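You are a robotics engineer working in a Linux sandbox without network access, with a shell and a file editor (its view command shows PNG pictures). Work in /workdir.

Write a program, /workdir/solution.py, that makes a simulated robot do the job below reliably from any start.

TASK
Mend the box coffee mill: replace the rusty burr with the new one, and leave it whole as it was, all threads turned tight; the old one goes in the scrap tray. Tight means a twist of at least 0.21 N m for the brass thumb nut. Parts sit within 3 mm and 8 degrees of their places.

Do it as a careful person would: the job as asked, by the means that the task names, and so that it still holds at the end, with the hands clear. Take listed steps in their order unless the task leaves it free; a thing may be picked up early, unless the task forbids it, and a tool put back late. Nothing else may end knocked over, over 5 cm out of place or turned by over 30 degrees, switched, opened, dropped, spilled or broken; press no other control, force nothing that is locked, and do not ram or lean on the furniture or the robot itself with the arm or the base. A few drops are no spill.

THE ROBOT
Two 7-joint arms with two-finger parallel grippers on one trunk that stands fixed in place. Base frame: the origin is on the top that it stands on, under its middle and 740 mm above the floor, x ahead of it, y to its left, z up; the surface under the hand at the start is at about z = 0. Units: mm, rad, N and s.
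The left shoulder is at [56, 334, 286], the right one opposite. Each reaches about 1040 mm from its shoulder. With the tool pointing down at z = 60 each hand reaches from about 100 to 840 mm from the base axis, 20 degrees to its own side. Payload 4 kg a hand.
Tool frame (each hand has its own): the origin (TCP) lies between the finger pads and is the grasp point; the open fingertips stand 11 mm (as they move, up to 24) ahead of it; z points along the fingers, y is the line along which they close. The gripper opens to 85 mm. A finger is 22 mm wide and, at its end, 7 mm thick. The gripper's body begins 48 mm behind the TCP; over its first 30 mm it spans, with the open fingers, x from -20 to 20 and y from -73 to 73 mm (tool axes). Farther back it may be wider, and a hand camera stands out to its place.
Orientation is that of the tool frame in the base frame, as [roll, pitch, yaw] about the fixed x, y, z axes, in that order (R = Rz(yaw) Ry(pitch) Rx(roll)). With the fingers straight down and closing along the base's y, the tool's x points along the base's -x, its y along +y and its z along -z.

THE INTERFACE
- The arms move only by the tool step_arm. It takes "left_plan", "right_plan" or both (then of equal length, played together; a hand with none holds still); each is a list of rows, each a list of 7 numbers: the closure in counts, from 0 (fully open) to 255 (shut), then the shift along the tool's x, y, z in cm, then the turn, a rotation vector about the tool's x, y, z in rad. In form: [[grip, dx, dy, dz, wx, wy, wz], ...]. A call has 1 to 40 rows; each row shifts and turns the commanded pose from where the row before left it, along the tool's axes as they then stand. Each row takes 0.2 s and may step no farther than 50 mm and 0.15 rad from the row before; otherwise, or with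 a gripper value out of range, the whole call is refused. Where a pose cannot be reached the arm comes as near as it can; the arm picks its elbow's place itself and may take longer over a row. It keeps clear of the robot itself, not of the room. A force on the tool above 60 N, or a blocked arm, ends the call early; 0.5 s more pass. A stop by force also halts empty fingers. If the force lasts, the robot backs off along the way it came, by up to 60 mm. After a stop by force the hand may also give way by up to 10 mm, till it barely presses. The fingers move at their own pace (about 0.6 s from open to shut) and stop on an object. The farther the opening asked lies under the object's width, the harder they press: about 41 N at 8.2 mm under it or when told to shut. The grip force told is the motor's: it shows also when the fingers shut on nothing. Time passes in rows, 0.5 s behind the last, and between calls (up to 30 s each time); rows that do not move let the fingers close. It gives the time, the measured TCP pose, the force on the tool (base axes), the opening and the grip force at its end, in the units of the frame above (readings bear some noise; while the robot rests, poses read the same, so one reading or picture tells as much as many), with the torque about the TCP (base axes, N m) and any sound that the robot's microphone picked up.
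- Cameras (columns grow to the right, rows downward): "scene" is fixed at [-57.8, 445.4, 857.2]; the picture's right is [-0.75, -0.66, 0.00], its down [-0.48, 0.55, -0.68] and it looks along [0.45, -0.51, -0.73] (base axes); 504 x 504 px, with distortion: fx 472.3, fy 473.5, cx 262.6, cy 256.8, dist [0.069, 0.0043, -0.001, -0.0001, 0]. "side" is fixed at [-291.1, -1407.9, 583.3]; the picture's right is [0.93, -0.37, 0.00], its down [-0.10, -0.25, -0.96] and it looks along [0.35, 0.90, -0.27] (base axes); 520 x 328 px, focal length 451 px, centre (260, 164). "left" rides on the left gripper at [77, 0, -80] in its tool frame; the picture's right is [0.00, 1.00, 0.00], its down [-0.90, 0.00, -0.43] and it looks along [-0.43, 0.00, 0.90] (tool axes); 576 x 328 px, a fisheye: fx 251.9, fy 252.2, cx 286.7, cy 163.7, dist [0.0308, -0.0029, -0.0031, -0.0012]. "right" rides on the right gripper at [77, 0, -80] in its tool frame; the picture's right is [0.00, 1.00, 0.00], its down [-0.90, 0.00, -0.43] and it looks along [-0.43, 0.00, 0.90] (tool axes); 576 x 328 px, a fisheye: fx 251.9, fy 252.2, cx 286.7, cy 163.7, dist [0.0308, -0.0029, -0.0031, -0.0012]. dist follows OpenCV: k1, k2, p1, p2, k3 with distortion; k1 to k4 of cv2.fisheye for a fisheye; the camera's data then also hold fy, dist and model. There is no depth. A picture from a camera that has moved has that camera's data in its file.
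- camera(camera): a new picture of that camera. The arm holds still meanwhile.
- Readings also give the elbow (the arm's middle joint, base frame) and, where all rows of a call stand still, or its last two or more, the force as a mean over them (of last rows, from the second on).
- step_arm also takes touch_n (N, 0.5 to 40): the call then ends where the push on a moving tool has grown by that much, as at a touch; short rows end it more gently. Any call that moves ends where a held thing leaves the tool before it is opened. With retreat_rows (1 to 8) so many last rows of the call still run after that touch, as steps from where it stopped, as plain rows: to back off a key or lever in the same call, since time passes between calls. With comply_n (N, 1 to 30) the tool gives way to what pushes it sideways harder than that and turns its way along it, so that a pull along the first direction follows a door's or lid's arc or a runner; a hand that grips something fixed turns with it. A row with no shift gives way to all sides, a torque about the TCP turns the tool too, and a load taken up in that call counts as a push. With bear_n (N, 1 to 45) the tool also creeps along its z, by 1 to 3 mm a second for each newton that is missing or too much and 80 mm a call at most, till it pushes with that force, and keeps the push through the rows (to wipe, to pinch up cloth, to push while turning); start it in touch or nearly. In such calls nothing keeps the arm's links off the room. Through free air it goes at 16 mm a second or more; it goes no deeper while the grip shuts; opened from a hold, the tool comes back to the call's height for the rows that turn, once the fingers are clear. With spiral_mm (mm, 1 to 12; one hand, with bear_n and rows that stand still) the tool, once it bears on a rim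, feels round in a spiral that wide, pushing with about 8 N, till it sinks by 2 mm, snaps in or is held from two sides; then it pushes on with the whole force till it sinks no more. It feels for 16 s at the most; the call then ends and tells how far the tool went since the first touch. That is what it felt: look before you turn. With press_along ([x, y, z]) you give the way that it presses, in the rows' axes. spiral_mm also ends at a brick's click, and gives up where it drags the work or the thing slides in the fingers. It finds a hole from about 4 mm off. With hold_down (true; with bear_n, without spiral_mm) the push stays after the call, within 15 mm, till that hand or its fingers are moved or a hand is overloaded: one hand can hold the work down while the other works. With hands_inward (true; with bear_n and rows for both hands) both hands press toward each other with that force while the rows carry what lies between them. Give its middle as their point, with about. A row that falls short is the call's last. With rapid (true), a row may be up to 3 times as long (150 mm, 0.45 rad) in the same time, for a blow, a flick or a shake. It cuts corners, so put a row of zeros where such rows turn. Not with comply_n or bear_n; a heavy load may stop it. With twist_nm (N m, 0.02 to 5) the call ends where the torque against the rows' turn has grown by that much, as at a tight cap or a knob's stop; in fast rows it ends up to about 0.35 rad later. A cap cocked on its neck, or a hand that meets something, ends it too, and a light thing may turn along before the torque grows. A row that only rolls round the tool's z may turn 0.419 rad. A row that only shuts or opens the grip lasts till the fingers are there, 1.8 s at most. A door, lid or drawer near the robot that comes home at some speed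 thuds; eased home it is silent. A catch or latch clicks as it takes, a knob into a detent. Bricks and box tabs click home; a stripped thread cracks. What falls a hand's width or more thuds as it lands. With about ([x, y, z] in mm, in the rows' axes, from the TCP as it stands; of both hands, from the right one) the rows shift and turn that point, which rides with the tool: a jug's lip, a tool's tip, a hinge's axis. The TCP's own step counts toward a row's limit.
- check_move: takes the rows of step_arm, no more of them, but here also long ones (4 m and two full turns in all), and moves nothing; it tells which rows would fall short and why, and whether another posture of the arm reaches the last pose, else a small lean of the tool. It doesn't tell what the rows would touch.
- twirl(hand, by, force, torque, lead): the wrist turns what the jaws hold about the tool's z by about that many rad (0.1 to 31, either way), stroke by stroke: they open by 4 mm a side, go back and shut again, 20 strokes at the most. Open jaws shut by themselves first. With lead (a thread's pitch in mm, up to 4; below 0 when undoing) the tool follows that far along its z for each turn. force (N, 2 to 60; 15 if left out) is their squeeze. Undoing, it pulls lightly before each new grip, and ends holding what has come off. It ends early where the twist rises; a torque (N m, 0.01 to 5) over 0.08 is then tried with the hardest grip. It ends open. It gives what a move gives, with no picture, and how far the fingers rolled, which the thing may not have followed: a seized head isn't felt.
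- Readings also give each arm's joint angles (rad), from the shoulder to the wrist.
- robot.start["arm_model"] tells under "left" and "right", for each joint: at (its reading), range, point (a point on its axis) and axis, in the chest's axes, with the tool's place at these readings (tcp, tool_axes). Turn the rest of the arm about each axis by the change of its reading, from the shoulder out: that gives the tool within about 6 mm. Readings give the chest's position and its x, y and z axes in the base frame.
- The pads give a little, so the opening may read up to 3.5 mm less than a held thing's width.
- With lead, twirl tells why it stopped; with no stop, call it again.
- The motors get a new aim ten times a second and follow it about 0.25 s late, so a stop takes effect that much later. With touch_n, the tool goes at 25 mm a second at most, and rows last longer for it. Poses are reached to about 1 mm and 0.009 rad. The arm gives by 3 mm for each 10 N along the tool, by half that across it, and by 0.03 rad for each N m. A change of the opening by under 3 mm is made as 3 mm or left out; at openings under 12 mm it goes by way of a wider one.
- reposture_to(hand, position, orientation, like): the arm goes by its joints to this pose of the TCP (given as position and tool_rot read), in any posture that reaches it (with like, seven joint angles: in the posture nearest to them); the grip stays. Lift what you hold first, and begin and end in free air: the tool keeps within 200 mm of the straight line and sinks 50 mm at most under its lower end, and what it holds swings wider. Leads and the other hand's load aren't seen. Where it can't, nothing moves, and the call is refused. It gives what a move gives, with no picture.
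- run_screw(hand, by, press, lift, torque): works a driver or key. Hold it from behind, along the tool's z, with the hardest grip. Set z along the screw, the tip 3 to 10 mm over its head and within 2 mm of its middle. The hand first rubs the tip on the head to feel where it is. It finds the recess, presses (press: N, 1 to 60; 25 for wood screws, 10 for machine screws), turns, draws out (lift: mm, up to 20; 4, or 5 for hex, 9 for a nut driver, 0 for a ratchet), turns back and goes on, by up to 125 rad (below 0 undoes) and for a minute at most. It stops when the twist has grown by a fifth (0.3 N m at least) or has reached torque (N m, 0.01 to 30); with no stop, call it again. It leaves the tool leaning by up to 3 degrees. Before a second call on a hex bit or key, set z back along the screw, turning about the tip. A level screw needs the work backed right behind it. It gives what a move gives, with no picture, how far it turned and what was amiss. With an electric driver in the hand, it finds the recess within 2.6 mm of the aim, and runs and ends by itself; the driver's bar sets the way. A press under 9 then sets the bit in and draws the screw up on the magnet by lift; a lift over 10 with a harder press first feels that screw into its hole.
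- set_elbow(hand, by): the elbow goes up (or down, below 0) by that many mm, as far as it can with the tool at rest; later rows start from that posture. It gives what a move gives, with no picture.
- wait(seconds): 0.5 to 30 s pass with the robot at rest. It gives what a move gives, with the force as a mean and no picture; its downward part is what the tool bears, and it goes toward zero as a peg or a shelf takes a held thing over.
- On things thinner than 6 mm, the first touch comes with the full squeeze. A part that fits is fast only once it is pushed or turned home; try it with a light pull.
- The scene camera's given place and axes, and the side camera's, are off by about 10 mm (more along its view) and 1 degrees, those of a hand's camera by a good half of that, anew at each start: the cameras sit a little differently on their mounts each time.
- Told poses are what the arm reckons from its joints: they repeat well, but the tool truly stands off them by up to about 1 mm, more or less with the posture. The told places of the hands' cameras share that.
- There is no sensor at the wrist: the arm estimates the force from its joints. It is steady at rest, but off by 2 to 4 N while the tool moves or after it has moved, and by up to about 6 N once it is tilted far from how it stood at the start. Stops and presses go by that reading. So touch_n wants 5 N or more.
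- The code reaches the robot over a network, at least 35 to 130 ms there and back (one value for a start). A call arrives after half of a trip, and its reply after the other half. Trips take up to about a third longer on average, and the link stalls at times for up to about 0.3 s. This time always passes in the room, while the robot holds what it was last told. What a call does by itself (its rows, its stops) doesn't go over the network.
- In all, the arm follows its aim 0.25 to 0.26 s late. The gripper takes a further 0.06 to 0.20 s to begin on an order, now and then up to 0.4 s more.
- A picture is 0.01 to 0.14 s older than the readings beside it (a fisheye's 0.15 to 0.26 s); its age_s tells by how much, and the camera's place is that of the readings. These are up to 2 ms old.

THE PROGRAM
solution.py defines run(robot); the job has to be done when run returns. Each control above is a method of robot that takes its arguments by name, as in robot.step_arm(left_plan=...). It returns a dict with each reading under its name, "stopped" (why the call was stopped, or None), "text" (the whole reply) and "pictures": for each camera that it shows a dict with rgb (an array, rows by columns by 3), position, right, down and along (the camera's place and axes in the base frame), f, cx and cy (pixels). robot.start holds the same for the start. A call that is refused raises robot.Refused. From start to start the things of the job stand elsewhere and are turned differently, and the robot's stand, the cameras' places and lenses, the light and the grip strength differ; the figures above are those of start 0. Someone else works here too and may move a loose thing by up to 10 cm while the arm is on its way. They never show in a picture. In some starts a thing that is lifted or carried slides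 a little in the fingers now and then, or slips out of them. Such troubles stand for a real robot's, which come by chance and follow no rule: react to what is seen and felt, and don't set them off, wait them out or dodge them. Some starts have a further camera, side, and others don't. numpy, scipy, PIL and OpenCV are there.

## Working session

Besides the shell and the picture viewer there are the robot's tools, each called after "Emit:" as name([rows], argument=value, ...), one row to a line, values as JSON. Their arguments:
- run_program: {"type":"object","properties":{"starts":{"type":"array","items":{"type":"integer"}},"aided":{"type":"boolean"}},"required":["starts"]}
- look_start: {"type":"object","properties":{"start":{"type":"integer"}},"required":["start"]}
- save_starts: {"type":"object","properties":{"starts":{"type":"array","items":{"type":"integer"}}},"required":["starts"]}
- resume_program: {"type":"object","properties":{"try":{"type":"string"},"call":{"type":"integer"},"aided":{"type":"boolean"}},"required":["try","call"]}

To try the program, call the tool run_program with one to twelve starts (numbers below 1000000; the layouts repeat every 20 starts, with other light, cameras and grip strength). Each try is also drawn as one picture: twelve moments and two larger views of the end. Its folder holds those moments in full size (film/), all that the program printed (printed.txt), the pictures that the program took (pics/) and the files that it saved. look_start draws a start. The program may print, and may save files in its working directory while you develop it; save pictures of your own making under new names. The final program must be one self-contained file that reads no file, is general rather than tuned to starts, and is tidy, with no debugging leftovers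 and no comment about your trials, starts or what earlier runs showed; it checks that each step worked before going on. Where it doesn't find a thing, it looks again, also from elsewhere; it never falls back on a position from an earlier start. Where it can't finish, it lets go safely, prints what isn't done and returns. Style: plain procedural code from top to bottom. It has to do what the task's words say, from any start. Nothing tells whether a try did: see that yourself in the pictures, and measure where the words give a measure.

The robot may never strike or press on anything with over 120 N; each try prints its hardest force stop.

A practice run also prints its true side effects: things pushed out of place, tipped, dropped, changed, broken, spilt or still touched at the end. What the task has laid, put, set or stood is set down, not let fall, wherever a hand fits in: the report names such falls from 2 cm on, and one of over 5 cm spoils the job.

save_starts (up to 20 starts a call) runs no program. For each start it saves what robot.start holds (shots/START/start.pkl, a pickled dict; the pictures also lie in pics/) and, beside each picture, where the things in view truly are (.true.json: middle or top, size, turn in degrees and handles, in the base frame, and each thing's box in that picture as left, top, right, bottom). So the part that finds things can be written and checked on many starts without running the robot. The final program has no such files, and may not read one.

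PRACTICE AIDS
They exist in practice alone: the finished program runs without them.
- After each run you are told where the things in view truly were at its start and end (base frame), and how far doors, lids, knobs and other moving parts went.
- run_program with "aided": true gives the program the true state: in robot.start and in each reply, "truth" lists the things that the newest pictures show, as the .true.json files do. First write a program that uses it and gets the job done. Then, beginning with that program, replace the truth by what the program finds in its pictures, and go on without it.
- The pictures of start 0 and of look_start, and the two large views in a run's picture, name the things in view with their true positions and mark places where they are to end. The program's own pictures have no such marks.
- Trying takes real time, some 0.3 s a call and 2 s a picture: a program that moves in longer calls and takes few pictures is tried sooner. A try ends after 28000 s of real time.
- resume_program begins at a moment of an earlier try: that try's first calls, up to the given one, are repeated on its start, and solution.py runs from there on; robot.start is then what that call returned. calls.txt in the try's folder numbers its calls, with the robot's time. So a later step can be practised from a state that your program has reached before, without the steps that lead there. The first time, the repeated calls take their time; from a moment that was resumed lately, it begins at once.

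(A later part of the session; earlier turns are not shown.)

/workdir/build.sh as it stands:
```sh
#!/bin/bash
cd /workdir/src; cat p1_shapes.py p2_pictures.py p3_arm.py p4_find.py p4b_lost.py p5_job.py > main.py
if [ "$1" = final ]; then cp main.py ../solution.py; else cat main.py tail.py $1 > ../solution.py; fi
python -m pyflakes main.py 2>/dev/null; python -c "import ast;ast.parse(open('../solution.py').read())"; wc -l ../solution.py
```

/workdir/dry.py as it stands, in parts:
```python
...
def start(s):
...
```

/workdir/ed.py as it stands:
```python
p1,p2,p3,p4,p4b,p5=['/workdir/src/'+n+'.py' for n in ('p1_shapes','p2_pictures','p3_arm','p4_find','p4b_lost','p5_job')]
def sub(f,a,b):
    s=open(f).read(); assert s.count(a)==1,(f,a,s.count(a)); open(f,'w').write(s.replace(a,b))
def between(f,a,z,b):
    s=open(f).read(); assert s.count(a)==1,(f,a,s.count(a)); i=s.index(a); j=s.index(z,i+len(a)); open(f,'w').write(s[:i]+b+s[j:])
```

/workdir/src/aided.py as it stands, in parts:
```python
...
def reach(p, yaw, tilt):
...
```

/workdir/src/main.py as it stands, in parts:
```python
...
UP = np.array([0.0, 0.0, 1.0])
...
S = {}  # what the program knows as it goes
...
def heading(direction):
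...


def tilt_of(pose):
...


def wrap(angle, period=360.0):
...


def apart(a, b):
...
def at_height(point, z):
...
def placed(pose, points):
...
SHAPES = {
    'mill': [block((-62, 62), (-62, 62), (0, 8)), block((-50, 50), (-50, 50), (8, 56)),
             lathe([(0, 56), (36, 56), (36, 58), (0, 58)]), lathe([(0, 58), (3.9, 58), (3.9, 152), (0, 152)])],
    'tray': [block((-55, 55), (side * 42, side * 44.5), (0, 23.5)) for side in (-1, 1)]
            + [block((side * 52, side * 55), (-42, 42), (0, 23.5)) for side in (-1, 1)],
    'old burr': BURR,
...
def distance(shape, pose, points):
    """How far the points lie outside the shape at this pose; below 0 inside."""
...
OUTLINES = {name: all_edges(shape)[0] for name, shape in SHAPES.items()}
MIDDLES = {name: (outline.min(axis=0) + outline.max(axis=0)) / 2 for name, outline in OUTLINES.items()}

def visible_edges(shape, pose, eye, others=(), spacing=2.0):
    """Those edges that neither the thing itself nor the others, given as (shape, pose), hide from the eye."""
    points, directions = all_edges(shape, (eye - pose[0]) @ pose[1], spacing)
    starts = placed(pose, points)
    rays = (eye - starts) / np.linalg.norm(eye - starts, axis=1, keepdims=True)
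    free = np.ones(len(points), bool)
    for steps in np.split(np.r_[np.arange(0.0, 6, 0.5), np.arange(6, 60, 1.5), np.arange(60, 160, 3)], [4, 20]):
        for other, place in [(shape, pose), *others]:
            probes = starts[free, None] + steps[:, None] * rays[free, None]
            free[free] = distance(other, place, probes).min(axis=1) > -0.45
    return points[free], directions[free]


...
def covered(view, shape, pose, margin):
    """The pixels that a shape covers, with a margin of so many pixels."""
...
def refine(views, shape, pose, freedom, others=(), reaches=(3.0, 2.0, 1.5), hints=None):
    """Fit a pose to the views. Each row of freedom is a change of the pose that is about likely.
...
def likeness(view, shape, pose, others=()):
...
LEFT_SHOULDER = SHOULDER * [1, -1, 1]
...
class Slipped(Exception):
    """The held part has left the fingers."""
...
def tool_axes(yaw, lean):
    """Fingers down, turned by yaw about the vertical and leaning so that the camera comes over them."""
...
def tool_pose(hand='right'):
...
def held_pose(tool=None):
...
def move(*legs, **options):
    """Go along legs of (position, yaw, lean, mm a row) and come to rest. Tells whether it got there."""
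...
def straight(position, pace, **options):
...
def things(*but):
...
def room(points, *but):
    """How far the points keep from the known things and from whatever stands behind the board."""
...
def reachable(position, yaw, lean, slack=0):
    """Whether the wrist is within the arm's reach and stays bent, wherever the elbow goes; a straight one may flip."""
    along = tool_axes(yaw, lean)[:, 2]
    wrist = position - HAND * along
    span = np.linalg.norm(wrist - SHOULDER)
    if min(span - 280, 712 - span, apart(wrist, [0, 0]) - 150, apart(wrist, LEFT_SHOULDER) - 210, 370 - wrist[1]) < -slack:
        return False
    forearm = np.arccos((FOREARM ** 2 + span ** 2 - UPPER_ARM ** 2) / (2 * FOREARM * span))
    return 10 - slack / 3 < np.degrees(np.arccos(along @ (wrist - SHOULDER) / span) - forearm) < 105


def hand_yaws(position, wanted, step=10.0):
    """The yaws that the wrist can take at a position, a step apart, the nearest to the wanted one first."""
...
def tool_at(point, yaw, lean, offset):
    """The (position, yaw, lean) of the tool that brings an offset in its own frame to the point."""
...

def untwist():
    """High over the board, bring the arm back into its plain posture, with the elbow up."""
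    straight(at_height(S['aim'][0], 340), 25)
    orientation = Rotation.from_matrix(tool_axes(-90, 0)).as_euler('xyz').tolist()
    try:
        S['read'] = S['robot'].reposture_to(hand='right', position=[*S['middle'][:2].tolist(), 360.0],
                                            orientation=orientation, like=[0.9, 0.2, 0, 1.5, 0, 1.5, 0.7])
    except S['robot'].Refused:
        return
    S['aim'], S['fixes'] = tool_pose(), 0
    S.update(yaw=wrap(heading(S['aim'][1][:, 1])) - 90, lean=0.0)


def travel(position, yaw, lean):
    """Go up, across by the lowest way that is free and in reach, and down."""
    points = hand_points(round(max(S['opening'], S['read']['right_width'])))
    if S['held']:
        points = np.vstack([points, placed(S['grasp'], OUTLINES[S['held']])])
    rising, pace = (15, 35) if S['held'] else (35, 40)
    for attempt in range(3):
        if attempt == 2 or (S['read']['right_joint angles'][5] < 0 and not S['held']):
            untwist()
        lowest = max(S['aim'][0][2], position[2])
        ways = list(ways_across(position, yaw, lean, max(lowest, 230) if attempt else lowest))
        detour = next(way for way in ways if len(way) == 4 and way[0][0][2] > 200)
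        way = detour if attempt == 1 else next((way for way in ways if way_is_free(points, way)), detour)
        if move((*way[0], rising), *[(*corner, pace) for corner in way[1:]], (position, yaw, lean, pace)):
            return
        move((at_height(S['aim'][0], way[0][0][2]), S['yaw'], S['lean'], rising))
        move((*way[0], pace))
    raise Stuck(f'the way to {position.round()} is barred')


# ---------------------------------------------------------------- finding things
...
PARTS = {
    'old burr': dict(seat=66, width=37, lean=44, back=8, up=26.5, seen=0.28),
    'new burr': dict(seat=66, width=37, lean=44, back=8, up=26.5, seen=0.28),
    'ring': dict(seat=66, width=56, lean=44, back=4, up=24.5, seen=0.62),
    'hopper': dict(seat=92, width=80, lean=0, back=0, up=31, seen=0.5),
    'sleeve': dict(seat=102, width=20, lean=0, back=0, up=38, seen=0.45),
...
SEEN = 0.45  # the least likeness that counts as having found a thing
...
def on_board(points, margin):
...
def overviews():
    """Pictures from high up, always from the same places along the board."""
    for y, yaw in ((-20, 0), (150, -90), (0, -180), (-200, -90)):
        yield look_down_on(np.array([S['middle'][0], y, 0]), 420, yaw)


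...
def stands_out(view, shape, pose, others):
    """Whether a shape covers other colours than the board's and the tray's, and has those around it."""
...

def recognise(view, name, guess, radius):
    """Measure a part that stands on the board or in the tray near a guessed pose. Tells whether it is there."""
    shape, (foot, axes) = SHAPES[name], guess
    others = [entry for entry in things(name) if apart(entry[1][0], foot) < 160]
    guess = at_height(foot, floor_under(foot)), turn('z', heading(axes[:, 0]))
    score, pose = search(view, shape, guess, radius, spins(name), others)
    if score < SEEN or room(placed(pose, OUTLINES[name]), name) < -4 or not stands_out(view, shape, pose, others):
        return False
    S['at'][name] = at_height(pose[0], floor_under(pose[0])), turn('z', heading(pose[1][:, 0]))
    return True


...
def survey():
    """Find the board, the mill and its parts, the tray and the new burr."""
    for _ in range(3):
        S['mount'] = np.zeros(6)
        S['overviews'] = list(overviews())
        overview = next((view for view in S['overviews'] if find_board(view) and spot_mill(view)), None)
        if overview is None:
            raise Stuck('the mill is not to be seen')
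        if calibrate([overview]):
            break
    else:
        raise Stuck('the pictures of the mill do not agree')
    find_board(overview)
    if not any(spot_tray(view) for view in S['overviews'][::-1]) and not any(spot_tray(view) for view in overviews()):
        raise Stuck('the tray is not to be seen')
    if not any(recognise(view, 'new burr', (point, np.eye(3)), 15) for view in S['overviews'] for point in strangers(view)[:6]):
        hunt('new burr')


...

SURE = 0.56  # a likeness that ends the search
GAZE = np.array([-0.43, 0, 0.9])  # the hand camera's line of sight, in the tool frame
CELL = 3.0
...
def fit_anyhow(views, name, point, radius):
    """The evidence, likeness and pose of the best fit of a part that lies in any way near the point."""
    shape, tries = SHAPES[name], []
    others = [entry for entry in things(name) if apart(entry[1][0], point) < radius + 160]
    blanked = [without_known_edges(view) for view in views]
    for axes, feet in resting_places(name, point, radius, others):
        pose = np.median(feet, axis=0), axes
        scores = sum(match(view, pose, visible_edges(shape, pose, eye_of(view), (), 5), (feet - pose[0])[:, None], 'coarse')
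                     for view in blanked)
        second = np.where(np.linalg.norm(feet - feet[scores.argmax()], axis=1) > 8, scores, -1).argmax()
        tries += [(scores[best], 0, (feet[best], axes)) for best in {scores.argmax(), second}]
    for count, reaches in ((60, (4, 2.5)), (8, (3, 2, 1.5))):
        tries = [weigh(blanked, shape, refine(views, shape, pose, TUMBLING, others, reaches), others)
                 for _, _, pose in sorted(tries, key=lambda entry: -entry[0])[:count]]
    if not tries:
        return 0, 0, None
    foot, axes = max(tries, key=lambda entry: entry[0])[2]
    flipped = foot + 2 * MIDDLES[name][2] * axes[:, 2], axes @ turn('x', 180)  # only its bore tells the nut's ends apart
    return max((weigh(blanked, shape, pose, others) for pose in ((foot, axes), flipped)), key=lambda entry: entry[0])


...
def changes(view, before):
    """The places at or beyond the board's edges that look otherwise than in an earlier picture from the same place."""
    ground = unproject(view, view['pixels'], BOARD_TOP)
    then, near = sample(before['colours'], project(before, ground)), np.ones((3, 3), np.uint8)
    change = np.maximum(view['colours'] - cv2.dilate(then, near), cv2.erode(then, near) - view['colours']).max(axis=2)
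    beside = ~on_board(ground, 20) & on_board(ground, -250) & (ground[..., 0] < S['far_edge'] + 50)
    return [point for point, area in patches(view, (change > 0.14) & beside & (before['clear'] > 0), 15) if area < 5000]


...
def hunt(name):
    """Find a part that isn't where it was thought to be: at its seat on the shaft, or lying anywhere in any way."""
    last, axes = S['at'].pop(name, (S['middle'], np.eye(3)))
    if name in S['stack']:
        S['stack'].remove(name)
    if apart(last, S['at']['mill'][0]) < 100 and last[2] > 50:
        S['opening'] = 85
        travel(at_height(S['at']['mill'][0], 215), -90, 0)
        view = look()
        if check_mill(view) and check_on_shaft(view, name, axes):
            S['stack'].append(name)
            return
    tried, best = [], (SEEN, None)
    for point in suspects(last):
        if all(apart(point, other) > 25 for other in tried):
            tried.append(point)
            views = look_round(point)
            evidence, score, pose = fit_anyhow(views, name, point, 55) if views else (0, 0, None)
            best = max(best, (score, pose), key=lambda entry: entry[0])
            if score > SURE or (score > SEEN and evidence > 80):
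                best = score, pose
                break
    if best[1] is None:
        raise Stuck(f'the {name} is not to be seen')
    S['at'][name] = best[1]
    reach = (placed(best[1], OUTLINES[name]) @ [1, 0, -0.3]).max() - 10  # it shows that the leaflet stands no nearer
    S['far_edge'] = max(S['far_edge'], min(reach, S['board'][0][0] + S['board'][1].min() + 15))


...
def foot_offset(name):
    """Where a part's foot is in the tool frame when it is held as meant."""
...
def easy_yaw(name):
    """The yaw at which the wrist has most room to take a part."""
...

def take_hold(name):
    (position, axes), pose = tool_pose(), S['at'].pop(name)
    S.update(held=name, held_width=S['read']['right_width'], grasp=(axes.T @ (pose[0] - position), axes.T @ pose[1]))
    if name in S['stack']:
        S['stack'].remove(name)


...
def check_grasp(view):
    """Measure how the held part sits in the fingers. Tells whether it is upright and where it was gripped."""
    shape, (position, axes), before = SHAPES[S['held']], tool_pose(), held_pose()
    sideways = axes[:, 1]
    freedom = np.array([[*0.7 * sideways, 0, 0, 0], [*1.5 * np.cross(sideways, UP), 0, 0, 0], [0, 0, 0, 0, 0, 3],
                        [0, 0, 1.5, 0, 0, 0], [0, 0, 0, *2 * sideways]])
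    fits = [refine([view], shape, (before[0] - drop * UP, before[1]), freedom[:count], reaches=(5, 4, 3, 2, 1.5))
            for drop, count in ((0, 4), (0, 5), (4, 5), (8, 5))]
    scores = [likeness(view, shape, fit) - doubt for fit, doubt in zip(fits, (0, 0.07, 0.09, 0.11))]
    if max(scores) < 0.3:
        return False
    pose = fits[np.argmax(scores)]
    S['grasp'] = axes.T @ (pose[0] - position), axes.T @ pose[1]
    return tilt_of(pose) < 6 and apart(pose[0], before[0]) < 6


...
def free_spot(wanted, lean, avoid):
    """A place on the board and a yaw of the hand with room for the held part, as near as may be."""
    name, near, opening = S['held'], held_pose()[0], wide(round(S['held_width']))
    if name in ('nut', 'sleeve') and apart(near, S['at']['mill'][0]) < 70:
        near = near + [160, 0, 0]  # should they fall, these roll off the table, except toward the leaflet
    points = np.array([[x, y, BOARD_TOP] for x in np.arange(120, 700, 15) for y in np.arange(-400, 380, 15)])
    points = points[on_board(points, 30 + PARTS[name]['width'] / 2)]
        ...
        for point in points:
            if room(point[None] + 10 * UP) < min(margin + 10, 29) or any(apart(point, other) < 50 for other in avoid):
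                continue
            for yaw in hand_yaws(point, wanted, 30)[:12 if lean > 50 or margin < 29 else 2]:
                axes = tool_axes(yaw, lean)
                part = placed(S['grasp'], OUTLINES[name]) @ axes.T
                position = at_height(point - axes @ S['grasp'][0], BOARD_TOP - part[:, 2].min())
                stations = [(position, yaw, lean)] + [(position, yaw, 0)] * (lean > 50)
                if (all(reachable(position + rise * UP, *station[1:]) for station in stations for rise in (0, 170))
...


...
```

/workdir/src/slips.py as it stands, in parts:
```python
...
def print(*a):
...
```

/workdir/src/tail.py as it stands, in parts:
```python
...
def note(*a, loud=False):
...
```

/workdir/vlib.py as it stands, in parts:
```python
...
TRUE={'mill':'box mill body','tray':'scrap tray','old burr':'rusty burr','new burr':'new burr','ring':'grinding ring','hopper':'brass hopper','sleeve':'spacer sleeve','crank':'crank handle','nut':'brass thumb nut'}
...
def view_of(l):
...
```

```bash
cd /workdir; cat > t10.py <<'E'
from vlib import *
rows=[]
for f in sorted(glob.glob('runs/024_start*/log.pkl'))+sorted(glob.glob('runs/022_start*/log.pkl')):
    L=pickle.load(open(f,'rb'))
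    for i,l in enumerate(L):
        if l['state']['held']!=sys.argv[1] or 'line_up' not in l['tag']: continue
        v=view_of(l); n=S['held']; t=l['truth'].get(TRUE[n])
        if t is None: continue
        shape, (position, axes), before = SHAPES[S['held']], tool_pose(), held_pose()
        sideways = axes[:, 1]
        freedom = np.array([[*0.7 * sideways, 0, 0, 0], [*1.5 * np.cross(sideways, UP), 0, 0, 0], [0, 0, 0, 0, 0, 3],[0, 0, 1.5, 0, 0, 0], [0, 0, 0, *2 * sideways]])
        # start from the upright nominal grasp
        up=(position+axes@foot_offset(n),np.eye(3))
        fits = [refine([v], shape, (b[0] - drop * UP, b[1]), freedom[:count], reaches=(5, 4, 3, 2, 1.5)) for b,drop, count in ((up,0, 4), (up,0, 5), (up,4, 5), (up,8, 5))]
        c=np.array(t['centre'],float)
        print(f[5:16],'true tilt',t['tilt'],'nominal err',(placed(up,MIDDLES[n])-c).round(1),' | '.join('%.2f t%.0f %s'%(likeness(v,shape,p),tilt_of(p),(placed(p,MIDDLES[n])-c).round(1)) for p in fits[:3]))
E
OMP_NUM_THREADS=1 python t10.py "new burr"
```

```text
024_start1/ true tilt 0 nominal err [ 1.2 -0.5 -0.1] 0.41 t0 [ 0.4 -0.8 -0.5] | 0.46 t1 [ 0.5 -0.8 -0.6] | 0.52 t5 [ 1.  -1.5 -2.7]
024_start11 true tilt 0 nominal err [-0.1  0.2  0. ] 0.50 t0 [-0.7 -0.1  1.7] | 0.51 t3 [-0.7 -0.3  0.3] | 0.51 t3 [-0.9 -0.1 -1.2]
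024_start13 true tilt 0 nominal err [-0.9 -0.5 -0.9] 0.44 t0 [-1.1 -0.1 -0.9] | 0.46 t5 [-0.7 -0.9 -1.3] | 0.45 t5 [-0.7 -0.8 -2.9]
024_start13 true tilt 0 nominal err [-0.5 -1.1 -1.1] 0.48 t0 [-0.7 -0.6  0.2] | 0.54 t5 [-0.5 -1.  -1.5] | 0.53 t5 [-0.5 -0.8 -3.2]
024_start15 true tilt 0 nominal err [ 1.  -1.2 -1.1] 0.50 t0 [ 1.5 -1.   0.6] | 0.55 t4 [ 1.6 -1.3 -0.8] | 0.55 t4 [ 1.3 -1.3 -2.7]
024_start16 true tilt 0 nominal err [-0.3  0.2  0.9] 0.40 t0 [ 0.1 -1.  -0.1] | 0.43 t4 [-0.4 -0.3  0.2] | 0.40 t4 [-0.5 -0.2 -1.7]
024_start18 true tilt 1 nominal err [-0.   0.4 -0.9] 0.52 t0 [ 0.2  0.2 -0.3] | 0.54 t1 [0.2 0.1 0.7] | 0.53 t4 [ 0.3 -0.1 -3.9]
024_start2/ true tilt 0 nominal err [138.3 110.2 167.4] 0.61 t0 [138.6 111.  168.2] | 0.56 t1 [138.7 111.  167.8] | 0.55 t2 [138.7 110.8 165.7]
024_start24 true tilt 0 nominal err [-0.4  0.9 -0.7] 0.50 t0 [-0.3  0.4  0.7] | 0.51 t3 [-0.2  0.4 -0.5] | 0.53 t5 [-0.2  0.2 -2.7]
024_start25 true tilt 0 nominal err [ 1.  -0.   0.1] 0.53 t0 [ 0.7 -0.9  1.9] | 0.50 t1 [ 0.8 -1.1  1.9] | 0.51 t4 [ 0.6 -1.  -2.9]
024_start6/ true tilt 0 nominal err [-0.1 -0.6  0.3] 0.47 t0 [ 0.2 -0.2 -0.4] | 0.47 t0 [ 0.2 -0.2 -0.3] | 0.53 t5 [ 0.7 -1.  -1.9]
024_start7/ true tilt 0 nominal err [ 0.5 -0.6  0.2] 0.54 t0 [0.1 0.2 0.4] | 0.56 t4 [ 0.3 -0.3 -0.5] | 0.56 t4 [ 0.1 -0.4 -3. ]
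024_start9/ true tilt 0 nominal err [ 1.  -0.8 -0.5] 0.56 t0 [1.  0.3 0.1] | 0.68 t4 [ 1.2 -0.3 -0.2] | 0.68 t4 [ 1.1 -0.2 -1.2]
022_start1/ true tilt 0 nominal err [ 0.9 -1.2 -0.5] 0.52 t0 [ 0.3 -1.3 -0.9] | 0.52 t0 [ 0.3 -1.3 -0.9] | 0.54 t5 [ 0.8 -2.2 -2.7]
022_start17 true tilt 0 nominal err [ 0.2  0.2 -0.4] 0.47 t0 [-0.1  0.8 -1.6] | 0.56 t5 [ 0.3 -0.  -1.5] | 0.56 t5 [ 0.2  0.  -2.6]
022_start20 true tilt 0 nominal err [ 0.4 -0.2 -0.2] 0.52 t0 [ 0.1 -0.3 -0.1] | 0.51 t1 [ 0.3 -0.5  0.1] | 0.52 t5 [ 0.3 -1.  -2.8]
022_start22 true tilt 0 nominal err [ 1.5 -2.1  0.3] 0.59 t0 [ 1.4 -1.5  1.2] | 0.66 t3 [ 1.3 -1.2  0.2] | 0.59 t3 [ 1.2 -1.1 -1. ]
022_start23 true tilt 0 nominal err [-1.1  0.5  0. ] 0.51 t0 [-0.2  0.6  0.1] | 0.49 t1 [-0.2  0.6 -0.1] | 0.56 t5 [ 0.   0.  -2.5]
022_start27 true tilt 0 nominal err [-0.2  0.5 -0.3] 0.41 t0 [ 0.2  0.4 -0.7] | 0.44 t4 [-0.2  1.2 -0.5] | 0.42 t4 [-0.3  1.3 -2. ]
022_start28 true tilt 0 nominal err [ 1.1 -0.7 -0.5] 0.52 t0 [ 0.6 -0.  -0.2] | 0.55 t4 [ 1.1 -0.7 -0.4] | 0.57 t5 [ 1.1 -0.9 -2.4]
022_start30 true tilt 0 nominal err [ 0.6 -0.8  0.5] 0.50 t0 [-0.   0.3  1.6] | 0.55 t3 [-0.3  0.1  0.4] | 0.54 t4 [-0.5  0.1 -1.2]
022_start33 true tilt 0 nominal err [ 0.2 -0.5  0.1] 0.47 t0 [-0.3 -0.4  0.2] | 0.51 t5 [ 0.2 -1.  -0.3] | 0.51 t4 [ 0.2 -0.9 -2. ]
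022_start38 true tilt 1 nominal err [-0.1 -0.2 -0.3] 0.46 t0 [ 0.4 -0.3 -0.5] | 0.53 t3 [ 0.8 -0.8 -0.9] | 0.53 t3 [ 0.6 -0.7 -1.8]
```

```bash
cd /workdir; cat > e.py <<'E'
from ed import *
# posture
sub(p3,'''def untwist():''','''def twisted():
    """Whether the arm has wound itself into a posture in which its joints soon come to their ends."""
    joints = S['read']['right_joint angles']
    return joints[0] > 2.3 or joints[1] < -0.5 or joints[5] < 0


def untwist():''')
between(p3,'''    straight(at_height(S['aim'][0], 340), 25)
    orientation''','''

def travel''','''    straight(at_height(S['aim'][0], 340), 25)
    orientation = Rotation.from_matrix(tool_axes(-90, 0)).as_euler('xyz').tolist()
    for shift in ([0, 0], [100, -100], [100, 100]):
        try:
            S['read'] = S['robot'].reposture_to(hand='right', position=[*(S['middle'][:2] + shift).tolist(), 360.0],
                                                orientation=orientation, like=[0.9, 0.2, 0, 1.5, 0, 1.5, 0.7])
        except S['robot'].Refused:
            continue
        S['aim'], S['fixes'] = tool_pose(), 0
        S.update(yaw=wrap(heading(S['aim'][1][:, 1])) - 90, lean=0.0)
        return
''')
sub(p3,'''(S['read']['right_joint angles'][5] < 0 and not S['held'])''','''(twisted() and not S['held'])''')
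sub(p3,'''(position, yaw, lean, pace)):
            return
        move((at_height(S['aim'][0], way[0][0][2]), S['yaw'], S['lean'], rising))
        move((*way[0], pace))
''','''(position, yaw, lean, pace)):
            if attempt or S['held'] or not twisted():
                return
        else:
            move((at_height(S['aim'][0], way[0][0][2]), S['yaw'], S['lean'], rising))
            move((*way[0], pace))
''')
sub(p3,'''    if min(span - 280, 712 - span, apart(wrist, [0, 0]) - 150, apart(wrist, LEFT_SHOULDER) - 210, 370 - wrist[1]) < -slack:
        return False
''','''    from_body = min(apart(position, [0, 0]) - 130, apart(wrist, [0, 0]) - 150, apart(wrist, LEFT_SHOULDER) - 210)
    if min(span - 280, 712 - span, from_body, 370 - wrist[1]) < -slack:
        return False
''')
sub(p4,"((-20, 0), (150, -90), (0, -180), (-200, -90))","((-20, 0), (-200, -90), (150, -90), (0, -180))")
sub(p4,"for view in S['overviews'][::-1]) and","for view in S['overviews']) and")
# identity
sub(p1,'''

def visible_edges''','''

def core_points(shape, outline):
    """Points well inside a shape."""
    ticks = [np.arange(low, high, 3.0) for low, high in zip(outline.min(axis=0), outline.max(axis=0))]
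    points = np.stack(np.meshgrid(*ticks), axis=-1).reshape(-1, 3)
    return points[distance(shape, (np.zeros(3), np.eye(3)), points) < -1.3]


def visible_edges''')
sub(p4,'''def recognise(view''','''def may_be(view, name, pose):
    """Whether a match can be this part: it isn't sunk into another thing, and a burr is rusty or bright as it should be."""
    core = placed(pose, core_points(SHAPES[name], OUTLINES[name]))
    if any(distance(*other, core).min() < -3 for other in things(name)):
        return False
    body = covered(view, SHAPES[name], pose, 0) & (view['clear'] > 0)
    if 'burr' not in name or not body.any():
        return True
    redness = np.median(view['redness'][body])
    return redness > 0.45 if name == 'old burr' else redness < 0.7


def recognise(view''')
sub(p4,"if score < SEEN or room(placed(pose, OUTLINES[name]), name) < -4 or not stands_out(view, shape, pose, others):",
       "if score < SEEN or not may_be(view, name, pose) or not stands_out(view, shape, pose, others):")
sub(p4b,'''    if not tries:
        return 0, 0, None
    foot, axes = max(tries, key=lambda entry: entry[0])[2]
''','''    tries = [entry for entry in tries if any(may_be(view, name, entry[2]) for view in views)]
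    if not tries:
        return 0, 0, None
    foot, axes = max(tries, key=lambda entry: entry[0])[2]
''')
sub(p4b,"SURE = 0.56  # a likeness that ends the search\n","")
sub(p4b,"tried, best = [], (SEEN, None)","tried, best = [], (0.4, None)\n    sure = 0.56 if name in ('nut', 'sleeve') else 0.44  # small round parts match other things more easily")
sub(p4b,"if score > SURE or","if score > sure or")
sub(p4b,"beside = ~on_board(ground, 20) & on_board(ground, -250) & (ground[..., 0] < S['far_edge'] + 50)",
        "beside = ~on_board(ground, 20) & on_board(ground, -250) & (100 < ground[..., 0]) & (ground[..., 0] < S['far_edge'] + 50)")
# spots
sub(p5,'''            if room(point[None] + 10 * UP) < min(margin + 10, 29) or any(apart(point, other) < 50 for other in avoid):
                continue
''','''            if room(point[None] + 10 * UP) < min(margin + 10, 29) or any(apart(point, other) < 50 for other in avoid):
                continue
            if not any(easy_to_take(name, point, yaw) for yaw in hand_yaws(point, easy_yaw(name), 30)[:3]):
                continue
''')
sub(p5,"stations = [(position, yaw, lean)] + [(position, yaw, 0)] * (lean > 50)","stations = [(position, yaw, lean)] + ([(position, yaw, 0)] if lean > 50 else [])")
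sub(p5,'''def take_hold(name):''','''def easy_to_take(name, foot, yaw):
    """Whether the usual grip on a part that stands here is well within reach."""
    position, _, lean = tool_at(foot, yaw, PARTS[name]['lean'], foot_offset(name))
    return all(reachable(position + rise * UP, yaw, lean, slack=-8) for rise in (0, 60))


def take_hold(name):''')
sub(p5,'''    scores = [likeness(view, shape, fit) - doubt for fit, doubt in zip(fits, (0, 0.07, 0.09, 0.11))]
''','''    doubts = np.array([0, 0.07, 0.09, 0.11]) * (1.8 if S['held'] == 'new burr' else 1)  # its bright teeth mislead
    scores = [likeness(view, shape, fit) - doubt for fit, doubt in zip(fits, doubts)]
''')
E
python e.py && ./build.sh && cat > t11.py <<'E'
from vlib import *
for n in PARTS: print(n,len(core_points(SHAPES[n],OUTLINES[n])))
L=pickle.load(open('runs/024_start2/log.pkl','rb'))
for idx,n,p in (((23,24),'new burr',[203.5,-33.7,25]),((53,54,55),'new burr',[272.8,-175.2,23]),((46,47,48),'new burr',[246.4,-155,25])):
    vs=[view_of(L[i]) for i in idx]; t=time.time()
    r=fit_anyhow(vs,n,np.array(p),55); print(r[0],r[1],r[2] and placed(r[2],MIDDLES[n]),time.time()-t)
v=view_of(L[56]); print(recognise(v,'new burr',S['at']['new burr'],25))
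# all recognise calls still pass?
for f in sorted(glob.glob('runs/024_start*/log.pkl'))[:5]:
    L=pickle.load(open(f,'rb')); out=[]
    for l in L:
        if l['state']['held'] or not ('approach' in l['tag'] or 'set_aside' in l['tag'] or 'scrap' in l['tag']): continue
        n=l['tag'].split('/')[-1].split(' ',1)[1]
        if n not in PARTS or n in l['state']['stack']: continue
        v=view_of(l); out.append(n[:5]+str(int(recognise(v,n,S['at'][n],25))))
    print(f,*out)
E
OMP_NUM_THREADS=1 python t11.py
```

```text
1739 ../solution.py
old burr 350
new burr 350
ring 1134
hopper 219
sleeve 150
crank 524
nut 208
38.172909340466006 0.4556323557178045 [206.1  -32.47  20.65] 8.094199657440186
0 0 None 11.730131149291992
0 0 None 8.539302349090576
False
runs/024_start1/log.pkl nut1 crank1 sleev1 hoppe1 ring1 old b1 new b1 ring1 hoppe1 sleev1 crank1 nut1
runs/024_start11/log.pkl nut1 crank1 sleev1 hoppe1 ring1 old b1 new b1 ring1 hoppe1 sleev1 crank1 nut1
runs/024_start13/log.pkl nut1 crank1 sleev1 hoppe1 ring1 old b1 new b1 new b1 new b1 ring1 hoppe1 sleev1 crank1 nut1
runs/024_start15/log.pkl nut1 crank1 sleev1 hoppe1 ring1 old b1 new b1 ring1 hoppe1 sleev1 crank1 nut1
runs/024_start16/log.pkl nut1 crank1 sleev1 hoppe1 ring1 old b1 new b1 ring1 hoppe1 sleev1 crank1 nut1
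```

```bash
cd /workdir; cat > e.py <<'E'
from ed import *
between(p1,'''def core_points''','''def visible_edges''','''def core_points(name):
    """Points well inside a thing, in its own frame."""
    ticks = [np.arange(low, high, 3.0) for low, high in zip(OUTLINES[name].min(axis=0), OUTLINES[name].max(axis=0))]
    points = np.stack(np.meshgrid(*ticks), axis=-1).reshape(-1, 3)
    return points[distance(SHAPES[name], (np.zeros(3), np.eye(3)), points) < -1.3]


CORES = {name: core_points(name) for name in SHAPES}


''')
sub(p4,'''    core = placed(pose, core_points(SHAPES[name], OUTLINES[name]))
    if any(distance(*other, core).min() < -3 for other in things(name)):
        return False
''','''    for other, place in S['at'].items():
        depths = distance(SHAPES[other], place, placed(pose, CORES[name])), distance(SHAPES[name], pose, placed(place, CORES[other]))
        if other != name and (np.concatenate(depths) < -3).any():
            return False
''')
E
python e.py && ./build.sh && OMP_NUM_THREADS=1 python t11.py | head -14; for f in runs/0{0,1,2}*_start*/trace.txt; do case $f in runs/023*) continue;; esac; grep -B6 "left the tool" $f 2>/dev/null | grep -E "left the tool|seize|> (slide_on|set_aside|scrap|line_up|start_nut)" | tail -2 | sed "s|^|${f:5:12} |; s/  */ /g; s/the commanded pose.*one//" | cut -c1-170; done
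```

```text
1743 ../solution.py
018_start3/t [154|7] seize crank True 22.0 29.8 [-1.0, 0.7, 1.3] yaw -89
018_start3/t [156|7] NOTE ['stopped in row 9 (right hand): the held thing left the tool; '] [266.0, 180.2, 200.8] 12.8 [-0.9, -0.3, -0.9]
018_start4/t [433|35] > line_up crank
018_start4/t [435|35] NOTE ['heard: thud', 'stopped in row 6 (right hand): the held thing left the tool; '] [375.6, 140.6, 162.5] 12.9 [0.6, 0.4, 0.5]
018_start5/t [252|15] seize old burr True 36.9 35.2 [-1.7, 3.2, 1.0] yaw -90
018_start5/t [254|15] NOTE ['stopped in row 7 (right hand): the held thing left the tool; '] [312.4, 119.3, 124.7] 27.6 [-1.5, 2.8, -1.8]
020_start15/ [420|38] seize nut True 27.4 33.8 [0.2, 0.3, 0.5] yaw -80
020_start15/ [422|38] NOTE ['stopped in row 6 (right hand): the held thing left the tool; '] [255.3, 122.4, 89.9] 18.4 [-0.2, 1.2, -0.7]
020_start17/ [430|40] > line_up nut
020_start17/ [434|40] NOTE ['stopped in row 13 (right hand): the held thing left the tool; '] [299.8, 58.9, 207.8] 18.3 [-0.8, -1.1, -1.1]
020_start3/t [252|15] seize old burr True 36.8 31.5 [-1.1, 1.4, 1.8] yaw -60
020_start3/t [254|15] NOTE ['stopped in row 8 (right hand): the held thing left the tool; '] [269.5, 173.7, 130.1] 27.6 [-0.4, 0.8, -1.5]
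022_start17/ [166|8] > set_aside crank
022_start17/ [168|8] NOTE ['heard: thud', 'stopped in row 8 (right hand): the held thing left the tool; '] [359.7, -55.0, 186.2] 12.1 [-1.0, 1.8, -1.2]
022_start20/ [175|8] > set_aside crank
022_start20/ [179|8] NOTE ['stopped in row 5 (right hand): the held thing left the tool; '] [360.1, -10.8, 65.8] 13.2 [1.2, 1.5, 1.2]
022_start25/ [146|6] > set_aside nut
022_start25/ [148|6] NOTE ['stopped in row 5 (right hand): the held thing left the tool; '] [293.2, 88.5, 220.0] 18.5 [1.9, -0.5, 0.9]
024_start2/t [561|41] seize new burr True 36.3 42.5 [-2.2, 2.9, 2.1] yaw -50
024_start2/t [563|41] NOTE ['stopped in row 6 (right hand): the held thing left the tool; '] [212.2, -39.0, 83.9] 25.5 [-2.1, 1.8, 1.1]Traceback (most recent call last):
  File "/workdir/t11.py", line 2, in <module>
    for n in PARTS: print(n,len(core_points(SHAPES[n],OUTLINES[n])))
                                ~~~~~~~~~~~^^^^^^^^^^^^^^^^^^^^^^^
TypeError: core_points() takes 1 positional argument but 2 were given
```

```bash
cd /workdir; cat > src/slips.py <<'E'

# ======== practice harness: let parts fall while they are carried, to exercise the recovery
MENU=[('out','nut')]*4+[('in','nut')]*4+[('out','crank')]*2+[('in','crank')]*3+[('off','crank')]*3+[('out','old burr')]*2+[('in','new burr')]*2+[('off','old burr'),('out','sleeve'),('in','ring'),('in','hopper')]
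COUNT=3; SEED=1
RNG={}
_send2=send
def send(rows,**k):
    n=S['held']
    if 'r' not in RNG:
        rng=RNG['r']=np.random.default_rng(int(abs(sum(S['robot'].start['left_position']))*10)+SEED)
        RNG['todo']=[MENU[i] for i in rng.choice(len(MENU),COUNT,replace=False)]; note('TODO',RNG['todo'],loud=True)
    rng=RNG['r']
    if n and 'mill' in S['at'] and 'recover' not in ' '.join(STACK):
        (p,a),rs=S['aim'],[]; z0=p[2]
        r0=apart(held_pose((p,a))[0],S['at']['mill'][0])
        for row in rows:
            p,a=p+a@row[:3]*10,a@Rotation.from_rotvec(row[3:]).as_matrix(); rs.append(apart(held_pose((p,a))[0],S['at']['mill'][0]))
        way=('off' if r0<10 and p[2]>z0+25 else None) if k else 'out' if r0<10 and rs[-1]>85 else 'in' if r0>85 and rs[-1]<65 else None
        if (way,n) in RNG['todo']:
            RNG['todo'].remove((way,n)); want=rng.uniform(5,130)
            i=int(rng.uniform(0.4,1)*(len(rows)-2)) if way=='off' else max(int(np.argmin(abs(np.array(rs)-want)))-1,0)
            c=int(round((85.2-S['opening'])*3)); o=int(max(0,round((85.2-S['held_width']-25)*3)))
            plan=[[c if j<i else o,*map(float,row)] for j,row in enumerate(rows[:i+3])]
            S['read']=S['robot'].step_arm(right_plan=plan)
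            S['aim'],S['fixes']=tool_pose(),0
            S['yaw']+=wrap(heading(S['aim'][1][:,1])-90-S['yaw']); S['lean']=np.degrees(np.arctan2(S['aim'][1][2,0],-S['aim'][1][2,2]))
            S['at'][n],S['held']=held_pose(),None; S['opening']=85
            S['robot'].wait(seconds=2)
            for t in S['robot'].camera(camera='scene').get('truth') or []:
                if t['name']==TRUE[n]: T[t['name']]=t; note('FELL',n,way,'r %.0f'%want,np.array(t['centre'])-at_height(S['at']['mill'][0],0),'tilt',t['tilt'],loud=True); raise Slipped()
            note('FELL',n,way,'r %.0f'%want,'unseen',loud=True)
            raise Slipped()
    return _send2(rows,**k)
_print=print
def print(*a):
    if any(w in str(a[0]) for w in ('slipped out','> re','is_tight','> seek','NOTE')): return
    _print(*a)
E
./build.sh slips.py; sed -i 's/core_points(SHAPES\[n\],OUTLINES\[n\])/CORES[n]/' t11.py; OMP_NUM_THREADS=1 python t11.py | tail -9
```

```text
1780 ../solution.py
38.172909340466006 0.4556323557178045 [206.1  -32.47  20.65] 9.388219356536865
0 0 None 13.153271436691284
0 0 None 12.175185203552246
False
runs/024_start1/log.pkl nut1 crank1 sleev1 hoppe1 ring1 old b1 new b1 ring1 hoppe1 sleev1 crank1 nut1
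runs/024_start11/log.pkl nut1 crank1 sleev1 hoppe1 ring1 old b1 new b1 ring1 hoppe1 sleev1 crank1 nut1
runs/024_start13/log.pkl nut1 crank1 sleev1 hoppe1 ring1 old b1 new b1 new b1 new b1 ring1 hoppe1 sleev1 crank1 nut1
runs/024_start15/log.pkl nut1 crank1 sleev1 hoppe1 ring1 old b1 new b1 ring1 hoppe1 sleev1 crank1 nut1
runs/024_start16/log.pkl nut1 crank1 sleev1 hoppe1 ring1 old b1 new b1 ring1 hoppe1 sleev1 crank1 nut1
```

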